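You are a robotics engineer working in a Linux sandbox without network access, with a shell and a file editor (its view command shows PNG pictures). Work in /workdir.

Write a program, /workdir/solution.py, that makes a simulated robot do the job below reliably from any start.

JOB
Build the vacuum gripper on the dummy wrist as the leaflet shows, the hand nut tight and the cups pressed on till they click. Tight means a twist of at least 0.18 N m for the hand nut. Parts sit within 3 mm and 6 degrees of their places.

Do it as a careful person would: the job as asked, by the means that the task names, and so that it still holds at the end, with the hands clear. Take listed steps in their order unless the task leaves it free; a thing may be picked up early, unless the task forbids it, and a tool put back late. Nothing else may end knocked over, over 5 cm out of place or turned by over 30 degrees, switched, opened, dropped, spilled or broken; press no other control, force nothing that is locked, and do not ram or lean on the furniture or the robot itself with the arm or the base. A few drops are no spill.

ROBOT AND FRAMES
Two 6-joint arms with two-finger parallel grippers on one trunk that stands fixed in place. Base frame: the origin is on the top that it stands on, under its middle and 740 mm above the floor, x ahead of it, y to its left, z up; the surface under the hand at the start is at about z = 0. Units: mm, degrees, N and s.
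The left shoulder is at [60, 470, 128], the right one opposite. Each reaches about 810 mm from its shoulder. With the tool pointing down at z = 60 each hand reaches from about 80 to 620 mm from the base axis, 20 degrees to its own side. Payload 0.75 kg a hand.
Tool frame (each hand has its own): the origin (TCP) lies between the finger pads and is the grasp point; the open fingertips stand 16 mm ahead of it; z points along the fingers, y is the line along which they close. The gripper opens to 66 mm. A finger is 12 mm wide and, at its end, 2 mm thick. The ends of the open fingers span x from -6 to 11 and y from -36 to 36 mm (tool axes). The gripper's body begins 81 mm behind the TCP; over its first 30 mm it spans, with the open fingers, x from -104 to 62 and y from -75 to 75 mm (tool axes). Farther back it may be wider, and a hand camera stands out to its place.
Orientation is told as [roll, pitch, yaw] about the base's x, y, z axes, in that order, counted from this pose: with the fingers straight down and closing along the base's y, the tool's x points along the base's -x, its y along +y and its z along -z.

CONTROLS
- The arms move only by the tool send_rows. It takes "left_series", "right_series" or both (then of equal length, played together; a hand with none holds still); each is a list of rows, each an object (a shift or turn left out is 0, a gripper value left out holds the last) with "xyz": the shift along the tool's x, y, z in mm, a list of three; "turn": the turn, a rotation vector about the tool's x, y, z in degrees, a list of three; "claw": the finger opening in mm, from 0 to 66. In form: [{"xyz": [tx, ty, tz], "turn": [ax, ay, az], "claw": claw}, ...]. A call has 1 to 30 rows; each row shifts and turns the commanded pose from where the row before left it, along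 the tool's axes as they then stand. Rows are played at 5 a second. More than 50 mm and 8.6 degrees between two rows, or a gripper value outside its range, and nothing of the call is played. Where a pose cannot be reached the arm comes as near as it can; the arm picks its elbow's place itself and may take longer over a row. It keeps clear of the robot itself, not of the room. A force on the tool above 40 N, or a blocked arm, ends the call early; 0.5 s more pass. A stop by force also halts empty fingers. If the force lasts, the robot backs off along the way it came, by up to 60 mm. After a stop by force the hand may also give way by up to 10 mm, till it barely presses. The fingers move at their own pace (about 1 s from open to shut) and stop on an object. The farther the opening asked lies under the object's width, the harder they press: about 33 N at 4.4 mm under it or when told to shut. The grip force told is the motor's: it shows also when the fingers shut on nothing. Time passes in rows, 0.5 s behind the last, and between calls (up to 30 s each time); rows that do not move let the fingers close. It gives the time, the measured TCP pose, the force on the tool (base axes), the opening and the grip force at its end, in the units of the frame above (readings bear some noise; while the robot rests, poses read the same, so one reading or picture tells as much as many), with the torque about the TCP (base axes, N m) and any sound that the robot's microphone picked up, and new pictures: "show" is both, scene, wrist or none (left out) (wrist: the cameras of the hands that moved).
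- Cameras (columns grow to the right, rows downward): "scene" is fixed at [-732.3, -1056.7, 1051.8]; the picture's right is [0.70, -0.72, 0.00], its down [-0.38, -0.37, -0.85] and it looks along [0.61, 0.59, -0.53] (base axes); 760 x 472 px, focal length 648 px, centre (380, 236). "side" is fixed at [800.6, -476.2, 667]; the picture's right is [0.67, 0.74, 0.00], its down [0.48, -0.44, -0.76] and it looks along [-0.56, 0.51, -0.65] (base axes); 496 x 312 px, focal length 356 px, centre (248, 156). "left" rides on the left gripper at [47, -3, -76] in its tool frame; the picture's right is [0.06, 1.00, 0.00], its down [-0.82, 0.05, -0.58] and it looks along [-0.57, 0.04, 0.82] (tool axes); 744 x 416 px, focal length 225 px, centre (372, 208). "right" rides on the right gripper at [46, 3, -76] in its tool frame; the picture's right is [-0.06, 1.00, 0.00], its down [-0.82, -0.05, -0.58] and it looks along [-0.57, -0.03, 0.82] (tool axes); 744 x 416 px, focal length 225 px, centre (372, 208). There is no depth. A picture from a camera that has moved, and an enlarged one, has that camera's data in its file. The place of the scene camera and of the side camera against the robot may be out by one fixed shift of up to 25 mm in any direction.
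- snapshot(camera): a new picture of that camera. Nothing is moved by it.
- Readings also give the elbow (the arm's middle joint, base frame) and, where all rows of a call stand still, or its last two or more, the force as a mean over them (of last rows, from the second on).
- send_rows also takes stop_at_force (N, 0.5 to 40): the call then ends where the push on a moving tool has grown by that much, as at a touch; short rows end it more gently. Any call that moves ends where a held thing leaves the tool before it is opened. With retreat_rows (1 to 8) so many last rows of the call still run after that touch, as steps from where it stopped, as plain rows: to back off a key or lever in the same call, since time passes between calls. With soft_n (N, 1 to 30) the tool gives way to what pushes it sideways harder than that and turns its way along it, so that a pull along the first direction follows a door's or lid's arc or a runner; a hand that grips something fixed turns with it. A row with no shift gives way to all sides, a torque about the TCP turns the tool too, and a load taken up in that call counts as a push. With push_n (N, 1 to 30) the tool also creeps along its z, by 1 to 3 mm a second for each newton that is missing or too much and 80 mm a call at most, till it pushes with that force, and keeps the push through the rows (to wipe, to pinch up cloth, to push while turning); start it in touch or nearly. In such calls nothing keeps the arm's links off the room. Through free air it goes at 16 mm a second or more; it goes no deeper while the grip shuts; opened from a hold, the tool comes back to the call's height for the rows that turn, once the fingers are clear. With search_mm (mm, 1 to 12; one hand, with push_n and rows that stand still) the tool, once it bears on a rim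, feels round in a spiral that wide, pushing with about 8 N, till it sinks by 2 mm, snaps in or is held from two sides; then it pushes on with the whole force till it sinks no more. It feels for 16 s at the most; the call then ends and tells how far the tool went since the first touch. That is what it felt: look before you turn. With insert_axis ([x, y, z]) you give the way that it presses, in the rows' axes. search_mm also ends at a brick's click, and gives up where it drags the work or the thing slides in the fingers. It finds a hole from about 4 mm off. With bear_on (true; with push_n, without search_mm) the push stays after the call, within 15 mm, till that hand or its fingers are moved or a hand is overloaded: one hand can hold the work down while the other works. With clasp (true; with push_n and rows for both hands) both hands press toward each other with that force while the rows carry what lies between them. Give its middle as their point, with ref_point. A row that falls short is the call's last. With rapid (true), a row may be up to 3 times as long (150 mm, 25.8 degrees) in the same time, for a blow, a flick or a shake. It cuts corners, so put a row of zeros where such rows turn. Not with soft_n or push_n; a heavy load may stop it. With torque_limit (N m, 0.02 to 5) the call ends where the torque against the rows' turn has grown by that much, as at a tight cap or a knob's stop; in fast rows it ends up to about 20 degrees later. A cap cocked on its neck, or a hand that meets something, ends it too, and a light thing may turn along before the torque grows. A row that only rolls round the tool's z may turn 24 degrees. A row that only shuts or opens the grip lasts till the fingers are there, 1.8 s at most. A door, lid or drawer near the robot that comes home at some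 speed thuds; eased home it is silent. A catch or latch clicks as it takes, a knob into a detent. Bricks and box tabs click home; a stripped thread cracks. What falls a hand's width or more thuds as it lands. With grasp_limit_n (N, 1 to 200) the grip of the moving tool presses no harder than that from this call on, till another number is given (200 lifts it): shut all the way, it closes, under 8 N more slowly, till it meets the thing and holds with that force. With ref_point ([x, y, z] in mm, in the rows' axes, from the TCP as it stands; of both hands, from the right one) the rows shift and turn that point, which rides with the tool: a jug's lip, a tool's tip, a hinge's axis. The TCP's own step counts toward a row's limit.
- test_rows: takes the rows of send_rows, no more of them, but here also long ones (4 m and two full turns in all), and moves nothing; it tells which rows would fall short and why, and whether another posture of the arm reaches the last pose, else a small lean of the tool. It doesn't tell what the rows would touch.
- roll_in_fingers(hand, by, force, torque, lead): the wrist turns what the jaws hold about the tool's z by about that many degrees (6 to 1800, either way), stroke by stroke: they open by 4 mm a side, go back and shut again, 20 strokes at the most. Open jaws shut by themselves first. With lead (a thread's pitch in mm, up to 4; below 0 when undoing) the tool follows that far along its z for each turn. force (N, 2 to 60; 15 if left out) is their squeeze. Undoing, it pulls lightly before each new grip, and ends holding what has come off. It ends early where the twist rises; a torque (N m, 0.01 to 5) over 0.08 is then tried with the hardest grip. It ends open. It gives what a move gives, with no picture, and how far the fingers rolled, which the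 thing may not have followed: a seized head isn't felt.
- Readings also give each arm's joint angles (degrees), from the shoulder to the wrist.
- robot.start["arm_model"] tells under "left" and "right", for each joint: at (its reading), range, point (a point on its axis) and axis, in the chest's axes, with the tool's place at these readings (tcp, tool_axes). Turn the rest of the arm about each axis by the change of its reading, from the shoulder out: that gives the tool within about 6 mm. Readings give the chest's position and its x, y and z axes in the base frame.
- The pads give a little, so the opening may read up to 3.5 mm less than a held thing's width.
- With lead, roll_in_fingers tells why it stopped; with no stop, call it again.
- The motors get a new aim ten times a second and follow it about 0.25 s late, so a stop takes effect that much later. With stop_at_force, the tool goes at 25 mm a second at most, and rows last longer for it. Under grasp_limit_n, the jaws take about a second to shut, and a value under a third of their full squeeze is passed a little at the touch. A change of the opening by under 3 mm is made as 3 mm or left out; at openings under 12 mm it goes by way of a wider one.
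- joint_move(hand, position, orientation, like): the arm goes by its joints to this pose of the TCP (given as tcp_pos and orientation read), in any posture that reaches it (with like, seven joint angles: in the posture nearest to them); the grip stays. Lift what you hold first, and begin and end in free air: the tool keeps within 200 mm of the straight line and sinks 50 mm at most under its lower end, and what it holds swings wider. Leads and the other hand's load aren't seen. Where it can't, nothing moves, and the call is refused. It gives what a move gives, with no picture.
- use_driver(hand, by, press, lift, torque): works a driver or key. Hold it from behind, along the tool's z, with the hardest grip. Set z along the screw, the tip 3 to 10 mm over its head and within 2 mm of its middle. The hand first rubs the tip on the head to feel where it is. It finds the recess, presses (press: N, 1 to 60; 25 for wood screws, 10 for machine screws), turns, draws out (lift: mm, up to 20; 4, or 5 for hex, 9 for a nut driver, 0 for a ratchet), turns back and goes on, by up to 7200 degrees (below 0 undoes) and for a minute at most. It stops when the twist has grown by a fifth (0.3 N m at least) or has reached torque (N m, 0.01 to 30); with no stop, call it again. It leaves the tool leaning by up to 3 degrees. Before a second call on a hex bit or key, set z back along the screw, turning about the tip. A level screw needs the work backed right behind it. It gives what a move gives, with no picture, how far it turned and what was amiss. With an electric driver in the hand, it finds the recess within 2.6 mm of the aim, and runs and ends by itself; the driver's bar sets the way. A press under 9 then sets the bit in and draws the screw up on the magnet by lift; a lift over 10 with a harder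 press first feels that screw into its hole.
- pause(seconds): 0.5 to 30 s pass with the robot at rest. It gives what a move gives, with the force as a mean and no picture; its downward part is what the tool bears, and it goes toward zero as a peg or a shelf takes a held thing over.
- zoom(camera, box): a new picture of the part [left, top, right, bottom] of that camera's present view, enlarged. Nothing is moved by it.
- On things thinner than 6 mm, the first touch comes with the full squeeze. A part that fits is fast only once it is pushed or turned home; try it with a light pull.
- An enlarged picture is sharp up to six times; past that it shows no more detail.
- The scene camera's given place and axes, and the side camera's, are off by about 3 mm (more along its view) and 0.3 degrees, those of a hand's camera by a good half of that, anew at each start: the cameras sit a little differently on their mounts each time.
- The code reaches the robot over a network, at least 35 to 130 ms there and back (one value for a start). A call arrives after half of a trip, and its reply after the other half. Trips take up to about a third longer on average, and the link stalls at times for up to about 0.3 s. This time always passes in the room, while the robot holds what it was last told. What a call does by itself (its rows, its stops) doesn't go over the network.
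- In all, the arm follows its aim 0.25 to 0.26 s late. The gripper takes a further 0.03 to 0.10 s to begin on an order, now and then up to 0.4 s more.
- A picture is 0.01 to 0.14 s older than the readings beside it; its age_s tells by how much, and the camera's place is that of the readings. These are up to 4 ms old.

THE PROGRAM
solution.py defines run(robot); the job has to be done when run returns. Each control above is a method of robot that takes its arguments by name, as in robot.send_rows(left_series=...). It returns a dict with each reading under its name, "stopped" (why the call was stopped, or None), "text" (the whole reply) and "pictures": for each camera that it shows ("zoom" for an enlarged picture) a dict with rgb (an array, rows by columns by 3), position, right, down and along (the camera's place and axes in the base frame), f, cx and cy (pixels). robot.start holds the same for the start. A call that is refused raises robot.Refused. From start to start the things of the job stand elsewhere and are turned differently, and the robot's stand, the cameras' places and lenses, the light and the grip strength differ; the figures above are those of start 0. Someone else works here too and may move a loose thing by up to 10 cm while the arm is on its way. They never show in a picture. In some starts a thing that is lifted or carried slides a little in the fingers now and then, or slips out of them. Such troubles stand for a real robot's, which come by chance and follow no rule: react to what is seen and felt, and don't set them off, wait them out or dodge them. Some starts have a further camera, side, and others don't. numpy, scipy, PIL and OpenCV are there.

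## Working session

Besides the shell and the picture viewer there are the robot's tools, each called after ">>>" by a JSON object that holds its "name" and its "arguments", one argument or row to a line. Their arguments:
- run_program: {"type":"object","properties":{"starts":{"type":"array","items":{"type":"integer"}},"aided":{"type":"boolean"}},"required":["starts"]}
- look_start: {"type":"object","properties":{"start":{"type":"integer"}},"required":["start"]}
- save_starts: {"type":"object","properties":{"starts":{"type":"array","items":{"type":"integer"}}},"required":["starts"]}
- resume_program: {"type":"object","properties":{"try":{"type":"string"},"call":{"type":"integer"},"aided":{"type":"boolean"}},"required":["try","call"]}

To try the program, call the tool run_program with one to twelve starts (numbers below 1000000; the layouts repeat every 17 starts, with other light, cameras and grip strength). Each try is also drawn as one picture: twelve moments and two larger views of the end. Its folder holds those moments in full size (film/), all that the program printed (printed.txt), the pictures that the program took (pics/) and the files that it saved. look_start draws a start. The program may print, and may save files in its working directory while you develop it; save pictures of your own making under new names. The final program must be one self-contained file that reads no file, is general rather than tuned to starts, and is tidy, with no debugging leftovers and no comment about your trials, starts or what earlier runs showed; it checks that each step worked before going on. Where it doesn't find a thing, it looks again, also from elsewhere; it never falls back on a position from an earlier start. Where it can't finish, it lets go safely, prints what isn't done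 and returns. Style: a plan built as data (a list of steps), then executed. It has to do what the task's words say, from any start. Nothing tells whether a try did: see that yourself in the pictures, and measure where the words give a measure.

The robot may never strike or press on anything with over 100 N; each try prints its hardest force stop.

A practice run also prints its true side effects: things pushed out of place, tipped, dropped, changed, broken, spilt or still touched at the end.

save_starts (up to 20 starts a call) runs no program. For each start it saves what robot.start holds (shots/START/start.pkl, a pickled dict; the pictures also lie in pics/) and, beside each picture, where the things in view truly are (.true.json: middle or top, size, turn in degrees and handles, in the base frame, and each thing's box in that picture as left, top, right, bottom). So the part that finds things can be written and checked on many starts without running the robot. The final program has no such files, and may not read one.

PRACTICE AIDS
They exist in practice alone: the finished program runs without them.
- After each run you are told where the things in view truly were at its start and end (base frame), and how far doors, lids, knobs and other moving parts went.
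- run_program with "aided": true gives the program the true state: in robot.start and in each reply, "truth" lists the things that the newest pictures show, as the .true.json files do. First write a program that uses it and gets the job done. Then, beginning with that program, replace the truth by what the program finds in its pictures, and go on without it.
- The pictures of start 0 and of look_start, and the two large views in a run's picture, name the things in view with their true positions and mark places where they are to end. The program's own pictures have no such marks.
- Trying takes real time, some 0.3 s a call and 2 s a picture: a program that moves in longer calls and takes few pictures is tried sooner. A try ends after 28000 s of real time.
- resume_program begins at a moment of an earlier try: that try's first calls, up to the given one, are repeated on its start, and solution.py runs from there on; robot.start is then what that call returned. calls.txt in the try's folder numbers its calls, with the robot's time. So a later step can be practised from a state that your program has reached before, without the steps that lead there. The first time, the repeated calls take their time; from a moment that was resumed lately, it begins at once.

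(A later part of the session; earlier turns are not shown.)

```bash
cd /workdir; cat dev/p1_geom.py dev/p3_parts.py
```

```text
import collections
import functools
import itertools
import math

import cv2
import numpy as np
from scipy.spatial import ConvexHull, cKDTree
from scipy.spatial.transform import Rotation

# ---------------------------------------------------------------- poses (4 x 4, mm)

UP = np.array([0.0, 0.0, 1.0])
TOOL_DOWN = np.diag([-1.0, 1.0, -1.0])


def unit(v):
    return np.asarray(v, float) / max(np.linalg.norm(v), 1e-12)


def pose(rot=None, at=(0, 0, 0)):
    T = np.eye(4)
    if rot is not None:
        T[:3, :3] = rot
    T[:3, 3] = at
    return T


def shift(x=0.0, y=0.0, z=0.0):
    return pose(None, (x, y, z))


def rotation(vector_deg):
    return cv2.Rodrigues(np.radians(np.asarray(vector_deg, float)))[0]


def turn(x=0.0, y=0.0, z=0.0):
    return pose(rotation((x, y, z)))


def rotvec(rot):
    return Rotation.from_matrix(rot[:3, :3]).as_rotvec(degrees=True)


def inv(T):
    return pose(T[:3, :3].T, -T[:3, :3].T @ T[:3, 3])


def apply(T, points):
    return np.asarray(points, float) @ T[:3, :3].T + T[:3, 3]


def standing(x, y, yaw=0.0, z=0.0):
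    return shift(x, y, z) @ turn(z=yaw)


def yaw_of(T):
    return math.degrees(math.atan2(T[1, 0], T[0, 0]))


def angle_between(a, b):
    return math.degrees(math.atan2(np.linalg.norm(np.cross(a, b)), np.dot(a, b)))


def swing(a, b):
    """The smallest rotation that takes direction a to direction b."""
    axis = np.cross(a, b)
    if np.linalg.norm(axis) < 1e-9:
        axis = np.cross(a, (1, 0, 0) if abs(unit(a)[0]) < 0.9 else (0, 1, 0))
    return rotation(unit(axis) * angle_between(a, b))


def wrap(deg, period=360.0):
    return (deg + period / 2) % period - period / 2


def blend(A, B, s):
    rot = A[:3, :3] @ rotation(s * rotvec(A[:3, :3].T @ B[:3, :3]))
    return pose(rot, (1 - s) * A[:3, 3] + s * B[:3, 3])


def twist(T):
    """A small motion as three shifts and three turns."""
    return np.r_[T[:3, 3], rotvec(T)]


def slopes(function, x, step=0.01):
    """The derivatives of a vector function at x, a column for each input."""
    here = function(x)
    return np.array([function(x + step * e) - here for e in np.eye(len(x))]).T / step


def apart(A, B):
    """Distance (mm) and angle (degrees) between two poses."""
    return (float(np.linalg.norm(A[:3, 3] - B[:3, 3])),
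            float(np.linalg.norm(rotvec(A[:3, :3].T @ B[:3, :3]))))


# ---------------------------------------------------------------- arm kinematics

SHOULDER = {"left": np.array([60.0, 470.0, 128.0]), "right": np.array([60.0, -470.0, 128.0])}
UPPER_ARM, ELBOW_BEND, FOREARM, TOOL_LENGTH = 305.85, 11.22, 300.0, 199.8
JOINT_RANGE = np.array([[-170, 170], [-100, 66], [24, 172], [-170, 170], [8, 122], [-170, 170]], float)


def rot_y(deg):
    c, s = math.cos(math.radians(deg)), math.sin(math.radians(deg))
    return np.array([[c, 0, s], [0, 1, 0], [-s, 0, c]])


def rot_z(deg):
    c, s = math.cos(math.radians(deg)), math.sin(math.radians(deg))
    return np.array([[c, -s, 0], [s, c, 0], [0, 0, 1]])


def links(side, q):
    """Elbow, wrist centre and tool pose at the joint angles q."""
    waist = rot_z(q[0])
    elbow = SHOULDER[side] + waist @ rot_y(q[1] + ELBOW_BEND)[:, 2] * UPPER_ARM
    fore = waist @ rot_y(q[1] + q[2])
    wrist = elbow + fore[:, 2] * FOREARM
    rot = fore @ rot_z(q[3]) @ rot_y(q[4]) @ rot_z(q[5])
    return elbow, wrist, pose(rot, wrist + rot[:, 2] * TOOL_LENGTH)


def forward(side, q):
    return links(side, q)[2]


def inverse(side, T):
    """Joint angles (elbow up, wrist bent forward) for a tool pose, or None."""
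    x, y, z = T[:3, 3] - T[:3, 2] * TOOL_LENGTH - SHOULDER[side]
    out = math.hypot(x, y)
    cosine = (out * out + z * z - UPPER_ARM ** 2 - FOREARM ** 2) / (2 * UPPER_ARM * FOREARM)
    if abs(cosine) >= 1:
        return None
    bend = math.acos(cosine)
    lean = math.atan2(out, z) - math.atan2(FOREARM * math.sin(bend), UPPER_ARM + FOREARM * cosine)
    q = [math.degrees(math.atan2(y, x)), math.degrees(lean) - ELBOW_BEND, math.degrees(bend) + ELBOW_BEND]
    W = (rot_z(q[0]) @ rot_y(q[1] + q[2])).T @ T[:3, :3]
    wrist = [math.atan2(W[1, 2], W[0, 2]), math.acos(min(1.0, max(-1.0, W[2, 2]))), math.atan2(W[2, 1], -W[2, 0])]
    return np.array(q + [math.degrees(a) for a in wrist])


def posture(side, T, slack=0.0):
    """Joint angles for a tool pose, if they keep clear of the joints' ends and of a straight arm."""
    q = inverse(side, T)
    if q is None or (q < JOINT_RANGE[:, 0] + slack).any() or (q > JOINT_RANGE[:, 1] - slack).any():
        return None
    return q


# ---------------------------------------------------------------- the parts and the hand

SOCKETS = (87.0, 47.0, -47.0, -87.0)
PLATE = 7.7
STUD = Shape().cone(42, 98.5, 3.9, rims=(0, 0)).cone(98.5, 100, 3.9, 2.96, rims=(0, 1), limbs=False)


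def wrist_shape():
    s = Shape(25, 2.5).box(109.75, 89.72, 0, PLATE, foot=False).cone(PLATE, 33, 25.1, rims=(0, 0)).cone(33, 42, 31.5)
    s.add(STUD)
    for x in (-1, 1):
        s.cone(42, 67.5, 3, x=19 * x, rims=(0, 0)).cone(67.5, 69, 3, 1.95, x=19 * x, rims=(0, 1), limbs=False)
        s.ring(10.6, 4, 45.2 * x, 35.1).ring(10.6, 4, 45.2 * x, -35.1)
    return s


def drilled_bar(length, width, height, holes, step=2.5):
    s = Shape(height / 2, step).box(length, width, 0, height)
    for x, r in holes:
        for at in {x, -x}:
            s.ring(height, r, at)
    return s


def stem_shape():
    s = Shape(25, 1.0, 0.5).cone(0, 11.34, 5.91, rims=(1, 0)).ring(4.03, 5.91).ring(6.13, 5.91)
    s.cone(11.34, 15.46, 9).cone(15.46, 41, 5, rims=(0, 0)).cone(41, 42.68, 5, 4.07, rims=(0, 1), limbs=False)
    return s.cone(42.68, 49.5, 3.49, rims=(0, 0)).cone(49.5, 51, 3.49, 2.48, rims=(0, 1), limbs=False).ring(51, 1.44)


def nut_shape():
    s = Shape(9, 1.2, 0.6).cone(0, 6.2, 7.75, rims=(1, 0)).cone(6.2, 17.6, 14)
    return s.cone(17.6, 18, 14, 4.26, rims=(0, 1), limbs=False)


def cup_shape():
    s = Shape(12, 1.2, 0.6).cone(0, 8, 7.8, rims=(1, 0)).cone(8, 13, 7.8, 13.45, rims=(0, 1))
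    return s.cone(13, 18, 13.45, 8, rims=(0, 0), limbs=False).cone(18, 24, 8, 15, rims=(0, 1), limbs=False)


def leaflet_shape():
    """The leaning sheet with its printed grid; the origin is under the middle of its lower edge."""
    def at(y, up):
        return apply(shift(z=4) @ turn(y=28), (0, y, up))

    s = Shape(100, 8.0, 3.0)
    s.lines += [(at(y, 0), at(y, 297)) for y in (-210, 210)] + [(at(-210, up), at(210, up)) for up in (0, 297)]
    s.lines += [(at(y, 8), at(y, 269)) for y in (-67, 67)] + [(at(-201, up), at(201, up)) for up in (95, 182, 269)]
    s.hull([corner for y in (-212, 212) for corner in (at(y, -2) + (0.5, 0, 0), at(y, 299) + (0.5, 0, 0), (190, y, 0))])
    s.cloud = np.array([at(y, up) for y in range(-210, 211, 15) for up in range(0, 301, 15)]
                       + [(x, y, z) for x in range(20, 191, 17) for y in (-210, 210) for z in range(0, x, 17)])
    return s


FINGERTIP = 15.5
FINGER = ((FINGERTIP, -3, 9, 2), (-5, -11, 13, 8), (-25, -19, 20, 14), (-47, -28, 28, 19), (-75, -21, 21, 19))


@functools.lru_cache(maxsize=None)
def hand_shape(gap):
    """The two fingers in the tool frame."""
    s = Shape(step=6.0)
    for side in (-1, 1):
        s.hull([(x, side * (gap / 2 + y), z) for z, x0, x1, thick in FINGER for x in (x0, x1) for y in (0, thick)])
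    return s


# the rest of the gripper: rail, camera, bracket and wrist
BODY = (Shape(step=6.0).box(44, 152, -98, -74).box(42, 22, -96, -71, x=42).box(78, 48, -136, -92, x=-79)
        .box(76, 70, -235, -86, x=-3))
LEAFLET = leaflet_shape()
POLE = Shape(step=5.0).cone(0, 120, 48).cone(120, 450, 25, x=-15)
ARM_FOOT = Shape(step=5.0).cone(0, 9, 107).cone(9, 75, 72).cone(75, 160, 62)


class Kind:
    """A kind of thing: its looks, its ways of resting, its grip, and the heights of its first touch and its seat."""

    def __init__(self, name, shape, colour, levels=(0.0,), tilts=(), width=0.0, grip=(0, 0), pad=2.5,
                 seat=0.0, entry=0.0):
        self.name, self.shape, self.colour = name, shape, colour
        self.width, (self.grip_z, self.grip_depth), self.pad = width, grip, pad
        self.seat, self.lift = seat, entry - seat
        self.round, self.opening = not shape.boxes, min(width + 14, 66)
        self.size = np.ptp(shape.cloud, axis=0)
        self.rests = [shift(z=level) for level in levels]
        for tilt in tilts:
            T = turn(y=tilt) @ shift(z=-shape.middle)
            self.rests.append(shift(z=-apply(T, shape.cloud)[:, 2].min()) @ T)

    def nearest_rest(self, X):
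        return min(self.rests, key=lambda rest: unrest(X, rest))

    def grip(self, lean, depth):
        """The tool's pose in the part's frame: leaning by that angle, its tips that far past the gripped spot."""
        return shift(z=self.grip_z) @ turn(y=-lean) @ pose(TOOL_DOWN) @ shift(-self.pad, 0, depth - FINGERTIP)

    def deepest(self, X, slant):
        """How far past the gripped spot fingers of that slant may go without coming under the part at X."""
        height = apply(X, (0, 0, self.grip_z))[2] - apply(X, self.shape.cloud)[:, 2].min()
        return min(self.grip_depth, (height - 0.8 - 6 * math.sin(math.radians(slant))) / math.cos(math.radians(slant)))


WRIST = Kind("dummy wrist", wrist_shape(), "grey")
HOLDER = Kind("stem holder", drilled_bar(170, 40, 17, ((20, 6.5), (60, 6.5))), "grey")
REST = Kind("strip rest", Shape(7).box(170, 16, 0, 4).box(16, 50, 0, 14, x=68).box(16, 50, 0, 14, x=-68), "wood")
ADAPTER = Kind("adapter", drilled_bar(58, 49.9, 15.8, ((0, 4.46), (19, 3.47)), 2.0), "orange",
               width=58, grip=(10, 6.5), seat=42, entry=100)
MANIFOLD = Kind("manifold", drilled_bar(200, 36, 21.9, ((0, 4.14), (19, 3.1), (47, 6.04), (87, 6.04)))
                .box(224, 12, 5, 17, edges=False), "blue", width=36, grip=(13, 9), seat=58, entry=100)
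STEM = Kind("stem", stem_shape(), "brass", tilts=(99,), width=10, grip=(32, 8.5), seat=68.6, entry=80)
STRIP = Kind("clamp strip", drilled_bar(200, 26, 8, ((0, 4.4), (47, 5.5), (87, 5.5))), "grey", levels=(14, 0),
             width=26, grip=(5, 5), seat=84.1, entry=119.6)
NUT = Kind("hand nut", nut_shape(), "red", tilts=(90, 45, 180), width=28, grip=(12, 4), pad=0.0, seat=92, entry=100)
CUP = Kind("cup", cup_shape(), "green", tilts=(82, 66.5, 180), width=30, grip=(17, 8), seat=109.6, entry=118.6)
KINDS = (ADAPTER, MANIFOLD, STEM, STRIP, NUT, CUP, HOLDER)


def tilt_of(X):
    return angle_between(X[:3, 2], UP)


def unrest(X, rest):
    """How far a pose is from a way of resting, in height and tilt."""
    return abs(X[2, 3] - rest[2, 3]) + abs(tilt_of(X) - tilt_of(rest))


def lies(X):
    return 30 < tilt_of(X) < 150


class Thing:
    def __init__(self, kind, X):
        self.kind, self.X = kind, X

    @property
    def middle(self):
        return apply(self.X, (0, 0, self.kind.shape.middle))

    @property
    def cloud(self):
        return apply(self.X, self.kind.shape.cloud)

    @property
    def upright(self):
        return tilt_of(self.X) < 30
```

```bash
cd /workdir; cat dev/p4_arm.py
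```

```text
# ---------------------------------------------------------------- where the hands truly are

class Reckoning:
    """A Kalman filter for what the readings miss, with the dummy wrist as its landmark.

    For each arm: lasting joint offsets, offsets that go with the posture, and the camera's shift on its mount.
    """

    LASTING = (1.5, 1.5, 1.5, 4.0, 3.0, 3.0)
    PASSING = (0.15, 0.25, 0.25, 0.3, 0.3, 0.2)
    FIRST = {"left": 0, "right": 15}

    def __init__(self):
        self.x = np.zeros(33)
        self.P = np.diag(np.square(2 * (self.LASTING + self.PASSING + (1.2, 1.2, 1.2)) + (100.0, 100.0, 30.0)))
        self.last = {}

    def offsets(self, side, x=None):
        own = (self.x if x is None else x)[self.FIRST[side]:]
        return own[:6] + own[6:12]

    def mount_shift(self, side, x=None):
        return shift(*(self.x if x is None else x)[self.FIRST[side] + 12:][:3])

    def camera(self, arm, q, x=None):
        return forward(arm.side, q + self.offsets(arm.side, x)) @ self.mount_shift(arm.side, x) @ arm.mount

    def wrist(self, x=None):
        return standing(*(self.x if x is None else x)[30:])

    def observe(self, arm, view, shape, fit, level=None):
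        """Learn from the fitted wrist, or from a part that stands upright at that level; False if it cannot be."""
        passing = np.arange(6, 12) + self.FIRST[arm.side]
        travel = np.linalg.norm((view.q - self.last.get(arm.side, view.q)) * (1, 1, 1, 1, 1, 0.3))
        fade, noise = np.ones(33), np.zeros(33)
        fade[passing] = math.exp(-0.01 - travel / 80)
        noise[passing] = (1 - fade[passing] ** 2) * np.square(self.PASSING)
        noise[30:] = 0.01
        start, P = self.x * fade, self.P * np.outer(fade, fade) + np.diag(noise)

        middle = shift(z=shape.middle)
        seen = inv(view.T) @ fit.X @ middle
        upright = standing(fit.X[0, 3], fit.X[1, 3], yaw_of(fit.X), level or 0.0)
        rows = np.arange(6) if level is None else np.arange(2, 5)

        def misfit(x):
            expected = self.wrist(x) if level is None else upright
            return twist(inv(expected @ middle) @ self.camera(arm, view.q, x) @ seen)[rows]

        sight = np.r_[0.003 * inv(seen)[:3, 3], 0, 0, 0]
        R = (3 * fit.covariance + np.outer(sight, sight) + np.diag([0.01] * 3 + [0.01] * 3))[np.ix_(rows, rows)]
        for P in (P, 8 * P) if level is None and fit.score > 0.78 else (P,):
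            x = start
            for _ in range(3):
                H = slopes(misfit, x)
                surprise = H @ (x - start) - misfit(x)
                spread = np.linalg.inv(H @ P @ H.T + R)
                x = start + P @ H.T @ spread @ surprise
            if surprise @ spread @ surprise < 80:
                break
        else:
            return False
        self.x, self.P, self.last[arm.side] = x, P - P @ H.T @ spread @ H @ P, view.q
        view.T = self.camera(arm, view.q)
        fit.X = view.T @ seen @ inv(middle)
        return True


# ---------------------------------------------------------------- moving an arm

STIFFNESS = np.array([0.75, 4.6, 4.0, 0.18, 0.65, 0.18])  # of the joints, N m per degree
# how far a reading stays off the command while its joint turns forward, and backward
LAG = np.array([[-0.12, 0.25, 0.1, -0.15, 0.0, -0.05], [0.18, 1.6, 0.95, 0.15, 0.45, 0.2]])


class Trouble(Exception):
    """A step did not go as planned."""


def raised(side, T, height):
    """The pose lifted by that height, clear of the arm's foot and leaning as far as the reach asks for; or None."""
    out = (T[:3, 3] - SHOULDER[side]) * (1, 1, 0)
    at = T[:3, 3] + height * UP + unit(out) * np.clip(140 - np.linalg.norm(out), 0, 0.8 * abs(height))
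    for lean in range(0, 46, 3):
        lifted = pose(rotation(unit(np.cross(out, UP)) * lean) @ T[:3, :3], at)
        q = inverse(side, lifted)
        if q is not None and q[2] > JOINT_RANGE[2, 0] + 4 and q[4] < JOINT_RANGE[4, 1]:
            return lifted
    return None


class Arm:
    """One arm: keeps track of its command and makes up for the friction of its joints."""

    def __init__(self, robot, side, reckoning):
        self.robot, self.side, self.reckoning = robot, side, reckoning
        self.sag = np.zeros(6)
        self.held, self.in_hand, self.heard = None, None, ""
        self.take(robot.start)
        self.aim = self.at_rest()
        view = View(robot.start["pictures"][side])
        self.mount = inv(forward(side, self.q)) @ view.T
        self.focal, self.centre, self.size = view.f, view.centre, np.array([view.w, view.h], float)

    def take(self, reply):
        self.reply, side = reply, self.side
        rot = Rotation.from_euler("xyz", reply[side + "_orientation"], degrees=True).as_matrix()
        self.q = inverse(side, pose(rot @ TOOL_DOWN, reply[side + "_tcp_pos"]))
        self.gap = reply[side + "_finger_gap"]
        self.squeezing = reply[side + "_finger_force"] > 5
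        self.force = np.array(reply[side + "_contact_force"])
        self.heard += "".join(line for line in reply.get("text", "").splitlines() if line.startswith("heard"))
        return reply

    @property
    def T(self):
        return forward(self.side, self.q + self.reckoning.offsets(self.side))

    @property
    def lens_pose(self):
        """The camera in the tool frame."""
        return self.reckoning.mount_shift(self.side) @ self.mount

    def hand(self):
        """The fingers as something that hides things from the camera."""
        return hand_shape(round(self.gap)), self.T

    def reading_for(self, T):
        q = None if T is None else inverse(self.side, T)
        if q is None:
            raise Trouble("a pose is out of reach")
        return q - self.reckoning.offsets(self.side)

    def lags(self, q):
        """The forward and backward lag in this posture: the shoulder's grows with the reach."""
        reach = np.linalg.norm((links(self.side, q)[1] - SHOULDER[self.side])[:2])
        return LAG + self.sag + np.outer((0.0017, 0.0043), np.eye(6)[1]) * (reach - 400)

    def at_rest(self):
        """The command under which the arm stays where it is."""
        return self.q - self.lags(self.q).mean(0)

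    def rows(self, aims, pace):
        rows, q = [], self.aim
        for aim in aims:
            n = max(1, math.ceil(np.abs(aim - q).max() / (7.0 * pace)))
            while True:
                poses = [forward(self.side, q + (aim - q) * k / n) for k in range(n + 1)]
                steps = [twist(inv(a) @ b) for a, b in zip(poses, poses[1:])]
                if all(np.linalg.norm(s[:3]) < 45 * pace and np.linalg.norm(s[3:]) < 8.2 * pace for s in steps):
                    break
                n += 1
            rows += [{"xyz": s[:3].tolist(), "turn": s[3:].tolist()} for s in steps]
            q = aim
        return rows

    def send(self, rows, **options):
        return self.take(self.robot.send_rows(**{self.side + "_series": rows}, **options))

    def command(self, aims, pace=1.0, **options):
        """Play these joint commands one after the other."""
        rows = self.rows(aims, pace)
        self.aim = aims[-1]
        for k in range(0, len(rows), 30):
            if self.send(rows[k:k + 30], **options)["stopped"]:
                why = self.reply["stopped"]
                self.rest()
                raise Trouble("the move was stopped: %s" % why)

    def follow(self, readings, pace=1.0, free=True, **options):
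        """Take the joints through these readings, leading each by its friction."""
        aims, q, lag, way = [], self.q, self.q - self.aim, np.zeros(6)
        for goal in readings:
            moving = np.abs(goal - q) > 0.02
            way = np.where(moving, np.sign(goal - q), way)
            forward_lag, backward_lag = self.lags(goal)
            ahead = np.where(way > 0, forward_lag, np.where(way < 0, backward_lag, lag))
            if np.abs(ahead - lag).max() > 0.3:
                aims.append(q - (0.8 * ahead + 0.2 * lag))
            q, lag = np.where(moving, goal, q), ahead
            aims.append(q - lag)
        before = self.q
        self.command(aims, pace, **options)
        if np.abs(self.q - q).max() > 3.5:
            self.rest()
            raise Trouble("the arm fell short of a pose")
        if free:
            self.sag += 0.35 * np.where((self.q - before) * way > 0.04, np.clip(self.q - q, -1.5, 1.5), 0)

    def line(self, goal, step=12.0, start=None):
        """Readings along the straight line to a pose."""
        start = self.T if start is None else start
        distance, angle = apart(start, goal)
        n = max(1, math.ceil(max(distance, 5 * angle) / step))
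        return [self.reading_for(blend(start, goal, k / n)) for k in range(1, n + 1)]

    def slide(self, goal, step=12.0, **options):
        self.follow(self.line(goal, step), **options)

    def over(self, goal):
        return self.T[2, 3] - goal[2, 3]

    def miss(self, q, goal, frame):
        """How far frame, which rides on the tool, is at these readings from where goal puts it."""
        there, here = goal @ frame, forward(self.side, q + self.reckoning.offsets(self.side)) @ frame
        return np.r_[(here - there)[:3, 3], rotvec(here[:3, :3] @ there[:3, :3].T)]

    def sink(self, goal, heights, free=True):
        """Come down to each of these heights over a pose.

        The shoulder, which sticks most, never turns back: elbow and wrist make up for it.
        """
        tip = self.in_hand if self.held else shift(z=FINGERTIP)
        J = slopes(lambda q: self.miss(q, goal, tip) / (1, 1, 0.5, 0.7, 0.7, 0.7), self.q)
        together = np.eye(6)[1]
        together[[2, 4]] = np.linalg.lstsq(J[:, [2, 4]], -J[:, 1], rcond=None)[0]
        for height in heights:
            there = shift(z=min(height, self.over(goal) - 1.0)) @ goal
            readings = np.array(self.line(there, 5.0))
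            way = np.sign(readings[-1, 1] - self.reading_for(shift(z=1) @ there)[1])
            shoulder = self.q[1] + way * np.maximum(way * (readings[:, 1] - self.q[1]), 0.03)
            self.follow(readings + np.outer(shoulder - readings[:, 1], together), free=free)

    def lower(self, goal, careful=0.0, force=18.0):
        """Step down to a pose till something bears the load; the steps are short above the height careful."""
        short = 0
        while short < (2 if self.force[2] < force else 1) and self.over(goal) > -3:
            before = self.over(goal)
            step = 8.0 if short or 12 < before < careful else 4.0
            self.sink(goal, [before - step], free=False)
            short = short + 1 if before - self.over(goal) < 1.5 else 0

    def bear(self, T, frame, force):
        """Stay at a pose and press straight down at frame: each joint is led by as much as it will give way."""
        q = self.reading_for(T)
        levers = np.degrees(slopes(lambda q: (forward(self.side, q) @ frame)[2:3, 3], q)[0]) / 1000
        give = -levers * force / STIFFNESS
        forward_lag, backward_lag = self.lags(q)
        aim = q + give - (backward_lag + (forward_lag - backward_lag) * np.clip(0.5 + 2 * give, 0, 1))
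        self.command([aim, aim, aim], 0.12)

    def ease(self):
        self.command([self.at_rest()], 0.3)

    def settle(self, goal, frame, within, tries=3):
        """Nudge wrist and waist till frame, which rides on the tool, is over where goal puts it."""
        def miss(q):
            return np.delete(self.miss(q, goal, frame), 2) / within

        for _ in range(tries):
            off = miss(self.q)
            if np.abs(off).max() < 1:
                return
            J = slopes(miss, self.q)
            for joints in ([3, 4, 5], [0, 3, 4, 5]):
                change = np.zeros(6)
                change[joints] = np.linalg.lstsq(J[:, joints], -off, rcond=None)[0]
                if np.abs(off + J @ change).max() < 0.7:
                    break
            self.follow([self.q + change / 2, self.q + change])

    def rise(self, height):
        """Straight up, out of whatever the hand or its load is touching."""
        clear = shift(z=min(height, 12)) @ self.T
        top = raised(self.side, self.T, height)
        self.follow(self.line(clear, 4.0) + (self.line(top, 8.0, clear) if top is not None else []), free=False)

    def press(self, force, rows, **options):
        """A call in which the tool presses straight down; afterwards it rests where it has got to."""
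        self.send(rows, push_n=force, insert_axis=(self.T[:3, :3].T @ -UP).tolist(), **options)
        self.rest()

    def rest(self):
        """Give the arm a known command under which it stays where it is."""
        self.aim = self.at_rest()
        T = forward(self.side, self.aim)
        angles = Rotation.from_matrix(T[:3, :3] @ TOOL_DOWN).as_euler("xyz", degrees=True)
        self.take(self.robot.joint_move(hand=self.side, position=T[:3, 3].tolist(), orientation=angles.tolist(),
                                        like=list(self.reply[self.side + "_joint angles"])))

    def roll(self, to, step=24.0, **options):
        """Turn the last joint to that angle; whether it was stopped on the way."""
        by = to - self.aim[5]
        n = max(1, math.ceil(abs(by) / step))
        self.aim = np.r_[self.aim[:5], to]
        stopped = self.send([{"turn": [0, 0, by / n]}] * n, **options)["stopped"]
        if stopped:
            self.rest()
        return bool(stopped)

    def twisting(self):
        """The torque with which the hand turns clockwise, as seen from behind it."""
        return -float(np.dot(self.reply[self.side + "_ft_torque"], self.T[:3, 2]))

    def claw(self, gap):
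        self.send([{"claw": float(gap)}])

    def look(self, points=None, margin=8.0):
        """A picture, enlarged on these points (base frame) if any are given."""
        low, high = np.zeros(2), self.size
        if points is not None:
            near = apply(inv(self.T @ self.lens_pose), points)
            near = near[near[:, 2] > 20]
            if len(near):
                pixels = self.centre + self.focal * near[:, :2] / near[:, 2:]
                rim = margin * self.focal / np.median(near[:, 2])
                low, high = np.clip(pixels.min(0) - rim, 0, self.size), np.clip(pixels.max(0) + rim, 0, self.size)
        size = self.size * max(((high - low) / self.size).max(), 1 / 6)
        if size[0] > 0.85 * self.size[0]:
            picture = self.robot.snapshot(camera=self.side)["pictures"][self.side]
        else:
            corner = np.clip((low + high - size) / 2, 0, self.size - size)
            picture = self.robot.zoom(camera=self.side, box=[*corner.tolist(), *(corner + size).tolist()])
            picture = picture["pictures"]["zoom"]
        view = View(picture)
        view.q = self.q = inverse(self.side, view.T @ inv(self.mount))
        view.T = self.reckoning.camera(self, view.q)
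        return view
```

```bash
cd /workdir; cat dev/p2_vision.py; cat dev/dbg.py; cat dev/dry.py
```

```text
# ---------------------------------------------------------------- shapes

class Shape:
    """A part as boxes and upright cone sections, with the edges that a camera sees on it."""

    def __init__(self, middle=0.0, step=2.0, coarse=1.0):
        self.middle, self.step, self.coarse = middle, step, coarse
        self.boxes, self.cones, self.hulls, self.lines, self.rings, self.limbs = [], [], [], [], [], []

    def box(self, length, width, z0, z1, x=0.0, y=0.0, edges=True, foot=True):
        lo, hi = np.array([x - length / 2, y - width / 2, z0]), np.array([x + length / 2, y + width / 2, z1])
        self.boxes.append((lo, hi))
        corners = [np.where(k, hi, lo) for k in itertools.product((0, 1), repeat=3)]
        for a, b in itertools.combinations(corners, 2):
            if edges and np.count_nonzero(a != b) == 1 and (foot or max(a[2], b[2]) > z0):
                self.lines.append((a, b))
        return self

    def cone(self, z0, z1, r0, r1=None, x=0.0, y=0.0, rims=(1, 1), limbs=True):
        r1 = r0 if r1 is None else r1
        self.cones.append((x, y, z0, z1, r0, r1))
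        if limbs:
            self.limbs.append(self.cones[-1])
        self.rings += [(x, y, z, r) for z, r, on in ((z0, r0, rims[0]), (z1, r1, rims[1])) if on]
        return self

    def ring(self, z, r, x=0.0, y=0.0):
        self.rings.append((x, y, z, r))
        return self

    def hull(self, corners):
        self.hulls.append(np.unique(ConvexHull(corners).equations.round(6), axis=0))
        return self

    def add(self, other, x=0.0, z=0.0):
        self.boxes += [(lo + (x, 0, z), hi + (x, 0, z)) for lo, hi in other.boxes]
        self.lines += [(a + (x, 0, z), b + (x, 0, z)) for a, b in other.lines]
        self.rings += [tuple(np.add(ring, (x, 0, z, 0))) for ring in other.rings]
        self.cones += [tuple(np.add(cone, (x, 0, z, z, 0, 0))) for cone in other.cones]
        self.limbs += [tuple(np.add(cone, (x, 0, z, z, 0, 0))) for cone in other.limbs]
        return self

    def cloud(self):
        """Points all over the surface."""
        gap, points = 2.5 * self.step + 1, []
        for lo, hi in self.boxes:
            ticks = [np.linspace(a, b, math.ceil((b - a) / gap) + 1) for a, b in zip(lo, hi)]
            grid = np.stack(np.meshgrid(*ticks), -1).reshape(-1, 3)
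            points.append(grid[((grid == lo) | (grid == hi)).any(1)])
        for x, y, z0, z1, r0, r1 in self.cones:
            a = np.linspace(0, 2 * math.pi, max(8, round(2 * math.pi * max(r0, r1) / gap)), endpoint=False)
            for s in np.linspace(0, 1, math.ceil((z1 - z0) / gap) + 1):
                r = r0 + s * (r1 - r0)
                points.append(np.c_[x + r * np.cos(a), y + r * np.sin(a), np.full(len(a), z0 + s * (z1 - z0))])
        return np.vstack(points)

    def distance(self, points):
        """About how far the nearest of the points is from the shape; negative inside."""
        gaps = [np.maximum(lo - points, points - hi).max(1) for lo, hi in self.boxes]
        gaps += [(points @ planes[:, :3].T + planes[:, 3]).max(1) for planes in self.hulls]
        for x, y, z0, z1, r0, r1 in self.cones:
            beside = np.hypot(points[:, 0] - x, points[:, 1] - y) - max(r0, r1)
            gaps.append(np.maximum(beside, np.maximum(z0 - points[:, 2], points[:, 2] - z1)))
        return float(np.min(gaps, initial=1000.0))

    def outline(self, eye, step):
        """Points on the edges and limbs as seen from eye, and the edges' directions there."""
        lines = list(self.lines)
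        for x, y, z0, z1, r0, r1 in self.limbs:
            slope = (r1 - r0) / (z1 - z0)
            cosine = (r0 + slope * (eye[2] - z0)) / max(math.hypot(eye[0] - x, eye[1] - y), 1e-6)
            for side in (-1, 1) if abs(cosine) < 1 else ():
                a = math.atan2(eye[1] - y, eye[0] - x) + side * math.acos(cosine)
                lines.append(tuple(np.array([x + r * math.cos(a), y + r * math.sin(a), z])
                                   for z, r in ((z0, r0), (z1, r1))))
        points, tangents = [], []
        for a, b in lines:
            n = min(max(1, round(math.dist(a, b) / step)), 70)
            points.append(a + (b - a) * ((np.arange(n) + 0.5) / n)[:, None])
            tangents.append(np.tile(unit(b - a), (n, 1)))
        for x, y, z, r in self.rings:
            n = max(10, round(2 * math.pi * r / step))
            a = (np.arange(n) + 0.5) * 2 * math.pi / n
            points.append(np.c_[x + r * np.cos(a), y + r * np.sin(a), np.full(n, z)])
            tangents.append(np.c_[-np.sin(a), np.cos(a), np.zeros(n)])
        return np.vstack(points), np.vstack(tangents)

    def hides(self, points, eye, grow=-0.12):
        """Whether the line of sight from eye to each point passes through the shape."""
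        ray = eye - points
        ray = np.where(np.abs(ray) < 1e-9, 1e-9, ray)
        hit = np.zeros(len(points), bool)
        for lo, hi in self.boxes:
            a, b = (lo - grow - points) / ray, (hi + grow - points) / ray
            hit |= np.maximum(np.minimum(a, b).max(1), 0) < np.minimum(np.maximum(a, b).min(1), 1)
        for planes in self.hulls:
            rate = ray @ planes[:, :3].T + 1e-12
            t = (grow - points @ planes[:, :3].T - planes[:, 3]) / rate
            hit |= np.where(rate < 0, t, 0).max(1, initial=0) < np.where(rate > 0, t, 1).min(1, initial=1)
        for x, y, z0, z1, r0, r1 in self.cones:
            a, b = (z0 - grow - points[:, 2]) / ray[:, 2], (z1 + grow - points[:, 2]) / ray[:, 2]
            t0, t1 = np.maximum(np.minimum(a, b), 0), np.minimum(np.maximum(a, b), 1)
            slope = (r1 - r0) / (z1 - z0)
            dx, dy = points[:, 0] - x, points[:, 1] - y
            r, dr = r0 + grow * math.hypot(1, slope) + slope * (points[:, 2] - z0), slope * ray[:, 2]
            A = ray[:, 0] ** 2 + ray[:, 1] ** 2 - dr ** 2
            B = dx * ray[:, 0] + dy * ray[:, 1] - r * dr
            C = dx ** 2 + dy ** 2 - r ** 2
            vertex = np.clip(-B / np.where(np.abs(A) < 1e-9, 1e-9, A), t0, np.maximum(t0, t1))
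            hit |= (t0 < t1) & (np.min([(A * t + 2 * B) * t + C for t in (t0, t1, vertex)], axis=0) < 0)
        return hit


class Squashed:
    """A soft shape, scaled along its own axes."""

    def __init__(self, shape, scale):
        self.shape, self.scale = shape, np.asarray(scale, float)
        self.middle, self.step, self.coarse, self.lines = shape.middle, shape.step, shape.coarse, shape.lines

    def outline(self, eye, step):
        return tuple(a * self.scale for a in self.shape.outline(eye / self.scale, step))

    def hides(self, points, eye, grow=-0.12):
        return self.shape.hides(points / self.scale, eye / self.scale, grow)


# ---------------------------------------------------------------- pictures

class View:
    """A picture with its camera; T is the camera's pose as the robot reads it."""

    def __init__(self, picture):
        self.rgb = np.ascontiguousarray(picture["rgb"], np.uint8)
        self.h, self.w = self.rgb.shape[:2]
        self.f, self.centre = picture["f"], np.array([picture["cx"], picture["cy"]]) - 0.5
        u, _, vt = np.linalg.svd(np.array([picture[k] for k in ("right", "down", "along")], float).T)
        self.T = pose(u @ vt, picture["position"])
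        self.smooth = cv2.GaussianBlur(self.rgb.astype(np.float32), (0, 0), 0.8)
        r, g, b = np.moveaxis(np.log(self.smooth + 30.0), 2, 0)
        self.tone = np.dstack([(r + g + b) / 3, 1.3 * (r - g), 1.3 * (g - b)])
        steep = np.linalg.norm(np.gradient(self.tone, axis=1), axis=2)
        self.noise = cv2.medianBlur(np.clip(2000 * steep, 0, 255).astype(np.uint8), 21).astype(np.float32) / 2000

    def project(self, points):
        """Pixels of points given in the camera's frame."""
        return self.centre + self.f * points[..., :2] / np.maximum(points[..., 2:], 1.0)

    def rays(self, pixels):
        flat = (np.asarray(pixels, float) - self.centre) / self.f
        return np.concatenate([flat, np.ones(flat.shape[:-1] + (1,))], axis=-1)

    def inside(self, pixels, margin=2):
        return ((pixels >= margin) & (pixels <= (self.w - 1 - margin, self.h - 1 - margin))).all(-1)

    def sample(self, image, pixels):
        grid = pixels.astype(np.float32)
        return cv2.remap(image, grid[..., 0], grid[..., 1], cv2.INTER_LINEAR, borderMode=cv2.BORDER_REPLICATE)

    def nearest_edges(self, pixels, normals, reach):
        """Offset along each normal to the likeliest edge within reach, and that edge's contrast."""
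        step = max(0.7, reach / 14)
        s = np.arange(-math.ceil(reach / step) - 2, math.ceil(reach / step) + 3) * step
        across = pixels[:, None] + s[None, :, None] * normals[:, None]
        along = (normals[:, ::-1] * (1, -1))[:, None] * 1.5
        rises = []
        for image in (self.tone, self.smooth):
            profile = sum(self.sample(image, across + k * along) for k in (-1, 0, 1)) / 3
            rises.append(np.linalg.norm(profile[:, 2:] - profile[:, :-2], axis=2) / (2 * step))
        contrast, s = rises[0][:, 1:-1], s[2:-2]
        before, here, after = rises[1][:, :-2], rises[1][:, 1:-1], rises[1][:, 2:]
        merit = np.where((here >= before) & (here > after), np.minimum(contrast, 0.05 + 0.3 * contrast), 0)
        pick = np.arange(len(pixels)), (merit * np.exp(-(s / reach) ** 2 * 1.2)).argmax(1)
        a, b, c = before[pick], here[pick], after[pick]
        fine = np.clip(0.5 * (a - c) / np.minimum(a - 2 * b + c, -1e-9), -0.5, 0.5)
        real = (merit[pick] > 0) & (contrast[pick] > 1.6 * self.sample(self.noise, pixels[None])[0] / max(step, 1.0))
        return s[pick[1]] + fine * step, np.where(real, contrast[pick], 0)


# ---------------------------------------------------------------- fitting shapes to pictures

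def seen_edges(view, shape, X, others, step):
    """A shape's visible edge points in the base frame, with their pixels and normals in the picture."""
    eye = view.T[:3, 3]
    own_eye = apply(inv(X), eye)
    local, tangents = shape.outline(own_eye, step)
    points = apply(X, local)
    to_camera = inv(view.T)
    near = apply(to_camera, points)
    keep = (near[:, 2] > 15) & view.inside(view.project(near), 3)
    keep[keep] = ~shape.hides(local[keep], own_eye)
    for other, Y in others:
        back = inv(Y)
        keep[keep] = ~other.hides(apply(back, points[keep]), apply(back, eye), 0.5)
    pixels = view.project(near[keep])
    ahead = view.project(near[keep] + 0.1 * tangents[keep] @ (to_camera @ X)[:3, :3].T) - pixels
    normals = ahead[:, ::-1] * (-1, 1) / np.maximum(np.linalg.norm(ahead, axis=1, keepdims=True), 1e-9)
    return points[keep], pixels, normals


def edge_equations(view, shape, X, others, frame, reach):
    """For each edge point: how its pixel moves with the pose (in frame), its offset (mm) and contrast."""
    points, pixels, normals = seen_edges(view, shape, X, others, shape.step)
    if len(points) == 0:
        return np.zeros((0, 6)), np.zeros(0), np.zeros(0)
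    near = apply(inv(view.T), points)
    scale = view.f / np.median(near[:, 2])
    offset, contrast = view.nearest_edges(pixels, normals, max(reach * scale, 2.0))
    by_near = np.c_[normals, -(normals * near[:, :2]).sum(1) / near[:, 2]] * (view.f / near[:, 2:] / scale)
    by_shift = by_near @ (view.T[:3, :3].T @ frame[:3, :3])
    by_turn = np.cross(apply(inv(frame), points), by_shift) * (math.pi / 180)
    return np.c_[by_shift, by_turn], offset / scale, contrast


class Fit:
    """A fitted pose, the share of its edge points that lie on edges of the picture, and its uncertainty."""

    def __init__(self, X, support=0.0, count=0, covariance=None):
        self.X, self.support, self.count, self.covariance = X, support, count, covariance
        self.score = support * count / (count + 15)


def refine(view, shape, X, spread, others=(), level=False, reaches=(4, 3, 2, 1.4, 1, 0.7, 0.5)):
    """Move the shape till its edges lie on the picture's edges.

    spread: how far it may be from X (3 x mm, 3 x degrees), along its own axes or, with level, the base's.
    """
    prior, frame = X, X @ shift(z=shape.middle)
    if level:
        frame = shift(*frame[:3, 3])
    stiffness = np.diag(1.0 / np.square(np.asarray(spread, float)))
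    grain = np.linalg.norm(X[:3, 3] - view.T[:3, 3]) / view.f
    for reach in np.multiply(reaches, max(shape.coarse, 1.0)):
        J, offset, contrast = edge_equations(view, shape, X, others, frame, reach)
        if len(offset) < 10:
            return Fit(X)
        so_far = twist(inv(frame) @ X @ inv(prior) @ frame)
        trust = np.clip((contrast - 0.006) / 0.03, 0, 1) * min(1.0, 60 / len(offset))
        change = np.zeros(6)
        for width in np.maximum(reach * np.array([1, 0.6, 0.35, 0.25, 0.2]), 0.6 * grain):
            weight = trust / (1 + ((offset - J @ change) / width) ** 2) ** 2 / width ** 2
            normal = J.T @ (J * weight[:, None]) + stiffness
            change = np.linalg.solve(normal, J.T @ (weight * offset) - stiffness @ so_far)
        X = frame @ pose(rotation(change[3:]), change[:3]) @ inv(frame) @ X
    on_edge = (np.abs(offset - J @ change) < max(0.3, 1.0 * grain)) & (contrast > 0.008)
    return Fit(X, float(on_edge.mean()), len(offset), np.linalg.inv(normal))


def align(view, shape, guesses, reach, others=(), keep=3):
    """Slide each guessed pose over the picture by up to reach (mm); the best matches, best first."""
    eye = view.T[:3, 3]
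    depth = max(apply(inv(view.T), apply(guesses[0], (0, 0, shape.middle)))[2], 40.0)
    shrink = min(1.0, depth / view.f / shape.coarse)
    tone = cv2.resize(view.tone, None, fx=shrink, fy=shrink, interpolation=cv2.INTER_AREA)
    gx, gy = cv2.Sobel(tone, cv2.CV_32F, 1, 0, scale=0.125), cv2.Sobel(tone, cv2.CV_32F, 0, 1, scale=0.125)
    xx, xy, yy = (gx * gx).sum(2), (gx * gy).sum(2), (gy * gy).sum(2)
    size = np.sqrt(xx + yy) + 1e-6
    R = max(1, math.ceil(reach * view.f * shrink / depth))
    maps = []
    for a in np.arange(12) * math.pi / 12:
        agree = ((xx - yy) * math.cos(2 * a) + 2 * xy * math.sin(2 * a)) / size ** 2
        strength = np.clip(2 * agree - 1, 0, 1) * size ** 2 / (size ** 2 + 0.03 ** 2)
        maps.append(np.pad(cv2.GaussianBlur(strength.astype(np.float32), (0, 0), 1.0), R + 1))
    found = []
    for X in guesses:
        _, pixels, normals = seen_edges(view, shape, X, others, 1.5 * shape.step)
        bins = np.round(np.arctan2(normals[:, 1], normals[:, 0]) * 12 / math.pi).astype(int) % 12
        score = np.zeros((2 * R + 1, 2 * R + 1), np.float32)
        for (u, v), b in zip(np.round((pixels + 0.5) * shrink + 0.5).astype(int), bins):
            score += maps[b][v:v + 2 * R + 1, u:u + 2 * R + 1]
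        middle = apply(inv(view.T), apply(X, (0, 0, shape.middle)))
        for _ in range(2):
            v, u = np.unravel_index(score.argmax(), score.shape)
            to = view.rays(view.project(middle) + (np.array([u, v]) - R) / shrink)
            about_eye = pose(view.T[:3, :3] @ swing(middle, to) @ view.T[:3, :3].T)
            found.append((float(score[v, u]) / (len(pixels) + 15), shift(*eye) @ about_eye @ shift(*-eye) @ X))
            score[max(v - 4, 0):v + 5, max(u - 4, 0):u + 5] = 0
    return [X for _, X in sorted(found, key=lambda f: -f[0])[:keep]]


def locate(view, shape, guesses, reach, spread, others=(), keep=3, level=False, judge=None):
    """The best fit of the shape near any of the guessed poses, bars also slid lengthwise; judge may mark it down."""
    fits = [refine(view, shape, X, spread, others, level) for X in align(view, shape, guesses, reach, others, keep)]
    X = max(fits, key=lambda f: f.score).X
    fits += [refine(view, shape, X @ shift(along), spread, others, level)
             for along in ((-18, -12, -6, 6, 12, 18) if shape.lines else ()) if abs(along) <= reach + 6]
    for fit in fits if judge else ():
        fit.score *= judge(fit.X)
    return max(fits, key=lambda f: f.score)


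# ---- development only
import pickle,time,traceback,os
np.set_printoptions(precision=2,suppress=True,linewidth=200)
_LOG=open('log.txt','w',buffering=1); VIEWS=[]; CALLS=[0]
def note(*a): _LOG.write(' '.join(map(str,(f'[{CALLS[0]}]',)+a))+'\n')
class Counting:
    def __init__(s,robot,n=0): s._r=robot; s.start=robot.start; s.Refused=robot.Refused; CALLS[0]=n
    def __getattr__(s,name):
        f=getattr(s._r,name)
        def g(**k):
            r=f(**k); CALLS[0]+=1
            if name not in('zoom','snapshot'):
                extra=[l for l in r.get('text','').split('\n') if l and not l.startswith(('left','right','chest','time','truth','picture','stops so far'))]
                extra+=[f'{a}: {b}' for a,b in r.items() if not a.startswith(('left','right','chest','time','truth','picture','text','stopped','stops so far')) and not any(l.startswith(a) for l in extra)]
                if extra or name not in('send_rows','joint_move') or (len(k)>1 and name!='joint_move'):
                    note('  ',name,{a:b for a,b in k.items() if 'series' not in a and a not in('position','orientation','insert_axis')},'t',r.get('time'),' / '.join(extra).replace('; the commanded pose is now the measured one',' [cmd=meas]'))
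            return r
        return g
def xyz(X): return '(%.1f %.1f %.1f | %.1f tilt %.1f)'%(*X[:3,3],yaw_of(X),angle_between(X[:3,2],UP))
_look=Arm.look
def look(s,*a,**k):
    v=_look(s,*a,**k); v.n=CALLS[0]
    VIEWS.append(dict(n=CALLS[0],h=s.side,q=v.q,jpg=cv2.imencode('.webp',v.rgb,[cv2.IMWRITE_WEBP_QUALITY,101])[1],f=v.f,centre=v.centre,T=v.T,tool=s.T,gap=s.gap,fits=[])); v.rec=VIEWS[-1]
    return v
Arm.look=look
_locate=locate
def shape_name(sh):
    for k in KINDS+(WRIST,):
        if k.shape is sh or k.shape is getattr(sh,'shape',0): return k.name
    return 'leaflet' if sh is globals().get('LEAFLET') else 'build'
def locate(view,shape,guesses,*a,**k):
    f=_locate(view,shape,guesses,*a,**k); d=twist(inv(guesses[0])@f.X)
    note('   fit',shape_name(shape),'score %.2f n %d'%(f.score,f.count),xyz(f.X),'moved',d.round(1),'sd',None if f.covariance is None else np.sqrt(np.diag(f.covariance)).round(2))
    if hasattr(view,'rec'):
        others=a[2] if len(a)>2 else k.get('others',())
        view.rec['fits'].append((shape_name(shape),f.score,inv(view.T)@f.X,seen_edges(view,shape,f.X,others,shape.step)[1].astype(np.float32)))
    return f
_observe=Reckoning.observe
def observe(s,arm,view,shape,fit,level=None):
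    b=arm.T; ok=_observe(s,arm,view,shape,fit,level)
    note('   obs',arm.side,'ok' if ok else 'REJECTED','tool moved',(arm.T-b)[:3,3].round(1),'dq',s.offsets(arm.side).round(1),'cam',s.mount_shift(arm.side)[:3,3].round(1),'wrist',s.x[30:].round(1))
    return ok
Reckoning.observe=observe
def finish(robot):
    pickle.dump((robot.start.get('truth'),VIEWS),open('views.pkl','wb')); pickle.dump(FOLLOWS,open('follows.pkl','wb'))
BYNAME={k.name:k for k in KINDS+(REST,)}
def save(job,name):
    st=dict(n=CALLS[0],K=dict(job.reckoning.__dict__),things=[(t.kind.name,t.X) for t in job.things],mounted=[(k.name,x) for k,x in job.mounted],
      job={k:v for k,v in job.__dict__.items() if k not in('robot','reckoning','arms','things','mounted','busy')},busy=job.busy and job.busy.side,
      arms=[({k:v for k,v in a.__dict__.items() if k not in('robot','reckoning','held','reply','picture','rest','sink')},a.held and (a.held.kind.name,a.held.X)) for a in job.arms])
    pickle.dump(st,open(f'state_{name}.pkl','wb')); note('STATE',name)
def restore(robot,st):
    job=Job.__new__(Job); job.robot=robot; job.reckoning=Reckoning(); job.reckoning.__dict__.update(st['K']); job.__dict__.update(st['job'])
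    job.things=[Thing(BYNAME[k],X) for k,X in st['things']]; job.mounted=[(BYNAME[m[0]],m[1]) for m in st['mounted']]; job.arms=[]
    for d,held in st['arms']:
        a=Arm.__new__(Arm); a.__dict__.update(d); a.robot,a.reckoning,a.held=robot,job.reckoning,held and Thing(BYNAME[held[0]],held[1]); job.arms.append(a); a.reply=robot.start
    job.busy=next((a for a in job.arms if a.side==st['busy']),None); CALLS[0]=st['n']
    return job
def where(arm,goal,frame,tag=''):
    A,B=goal@frame,arm.T@frame; d=np.r_[(B-A)[:3,3],rotvec(B[:3,:3]@A[:3,:3].T)]
    note('  ',tag,'off',d.round(2),'F',arm.force.round(1),'lag',(arm.q-arm.aim).round(2),'gap',arm.gap)
_take=Job.take
def take(s,m):
    note('TAKE',m.thing.kind.name,m.arm.side,'slant %.0f %.0f'%(180-tilt_of(m.pick),180-tilt_of(m.place)),'cost %.1f room %.1f'%(m.cost,m.room),xyz(m.thing.X),'q',inverse(m.arm.side,m.pick).round(0),inverse(m.arm.side,m.place).round(0)); _take(s,m); note('   gap',m.arm.gap)
Job.take=take
_plan_draw=Job.plan_draw
def plan_draw(s,t):
    p=_plan_draw(s,t); note('DRAW',t.kind.name,xyz(t.X),p and (p[0].side,p[1][:3,3].round(),'slant %.0f'%(180-tilt_of(p[1])),inverse(p[0].side,p[1]).round(),round(p[2]),p[3].round())); return p
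Job.plan_draw=plan_draw
_leave=Job.leave
def leave(s,arm,*a):
    note('   leave gap',arm.gap,'F',arm.force); _leave(s,arm,*a)
Job.leave=leave
_settle=Arm.settle
def settle(s,goal,frame,*a,**k):
    n=CALLS[0]; r=_settle(s,goal,frame,*a,**k); where(s,goal,frame,'settled in %d'%(CALLS[0]-n)); return r
Arm.settle=settle
_press=Arm.press
def press(s,*a,**k):
    F=s.in_hand if s.held else shift(0,0,FINGERTIP); T=s.T; rest=s.rest; seen=[]
    def r(): seen.append((s.T,s.force)); rest()
    s.rest=r
    try: _press(s,*a,**k)
    finally: del s.rest
    U,f=seen[0]; note('   pressed',((U@F)-(T@F))[:3,3].round(1),'at',xyz(U@F),'F',f,'gap',s.gap,'rest',((s.T@F)-(U@F))[:3,3].round(1),s.force)
Arm.press=press
FOLLOWS=[]
_follow=Arm.follow
def follow(s,readings,pace=1.0,free=True,**k):
    import sys
    rec=dict(n=CALLS[0],side=s.side,q0=s.q,aim0=s.aim,path=np.array(readings),lag=s.sag.copy(),free=free,held=s.held and s.held.kind.name,by=sys._getframe(1).f_code.co_name)
    _follow(s,readings,pace,free,**k); rec.update(q=s.q,aim=s.aim,F=s.force); FOLLOWS.append(rec)
Arm.follow=follow
_lower=Arm.lower
def lower(s,goal,*a,**kk):
    F=s.in_hand if s.held else shift(0,0,FINGERTIP); seq=[]; sink=s.sink
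    def k(*b,**c): sink(*b,**c); d=((s.T-goal)@F)[:3,3]; seq.append('%.0f(%.1f,%.1f)'%(d[2],d[0],d[1]))
    s.sink=k
    try: _lower(s,goal,*a,**kk)
    finally: del s.sink
    note('   lowered',' '.join(seq),'F',s.force,'tilt %.1f'%tilt_of(s.T@F))
Arm.lower=lower
_bear=Arm.bear
def bear(s,T,F,force):
    _bear(s,T,F,force); where(s,T,F,'bear %d'%force)
Arm.bear=bear
_roll=Arm.roll
def roll(s,*a,**k):
    r=_roll(s,*a,**k); note('   roll q6 %.0f'%s.q[5],r,'tw %.2f'%s.twisting(),xyz(s.T@shift(0,0,FINGERTIP)@turn(x=180)),'gap',s.gap); return r
Arm.roll=roll
_carry_out=carry_out
def carry_out(job,step,*a):
    save(job,step.name.replace('fit the ','').replace(' mm','').replace(' at ','').replace(' ','_')); return _carry_out(job,step,*a)
_print=print
def print(*a): note('PRINT',*a); _print(f'[{CALLS[0]}]',*a)
_run=run
def run(robot):
    robot=Counting(robot)
    try: _run(robot)
    except Exception as e: note(traceback.format_exc()); print('EXC',repr(e))
    finish(robot)
def run_from(robot,path,first):
    robot=Counting(robot); job=restore(robot,pickle.load(open('/workdir/runs/'+path,'rb')))
    try:
        for step in PLAN[next(i for i,s in enumerate(PLAN) if first in s.name):]:
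            if not carry_out(job,step): break
    except Exception as e: note(traceback.format_exc()); print('EXC',repr(e))
    finish(robot)
from dev.st import *
import time
NAMES={'wrist adapter':ADAPTER,'vacuum manifold':MANIFOLD,'cup stem':STEM,'clamp strip':STRIP,'hand nut':NUT,'suction cup':CUP,'stem holder':HOLDER,'strip rest':REST}
def dry(s):
    job=state('029_start209/state_adapter.pkl'); job.tried=[]; job.things=[]; seen={}
    for f in glob.glob(f'shots/{s}/pics/*.true.json'):
        for t in json.load(open(f))['things']: seen[t['name'],tuple(t['centre'])]=t
    for t in seen.values():
        x,y,z=t['centre']
        if t['name']=='leaflet': job.leaflet=standing(x,y,t['yaw']+90)@shift(-72)
        else: job.things.append(Thing(NAMES[t['name']],standing(x,y,t['yaw'],14 if t['name']=='clamp strip' else 0)))
        if t['name']=='stem holder': job.reckoning.x[30:]=x-50,y+235,90
    if s==15: job.reckoning.x[30:]=state('026_start15/state_adapter.pkl').reckoning.x[30:]
    out=[]
    def take(m):
        job.things.remove(m.thing); m.arm.held=m.thing
        out.append('%s%s %.0f/%.0f c%.1f r%.0f e%.0f'%(m.thing.kind.name.split()[-1][:3],m.arm.side[0].upper(),180-tilt_of(m.pick),180-tilt_of(m.place),m.cost,m.room,min(inverse(m.arm.side,m.pick)[2],inverse(m.arm.side,m.place)[2])))
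    def set_down(arm,X,place): arm.held.X=X; job.things.append(arm.held); arm.held=None; out[-1]+=' ->(%.0f,%.0f)'%tuple(X[:2,3])
    def survey(*a): raise Trouble('survey')
    job.take,job.set_down,job.survey=take,set_down,survey; t=time.time()
    try:
        job.clear_site()
        for kind,x in ORDER: m=job.choose(kind,x); take(m); m.arm.held=None; job.mounted.append((kind,x))
    except Trouble as e: out.append('FAIL '+kind.name+' '+str(e))
    print(s,job.reckoning.x[30:32].round(),'%.0fs'%(time.time()-t),len(out)-12,' | '.join(out),flush=True)
for s in sys.argv[1:]: dry(int(s))
```

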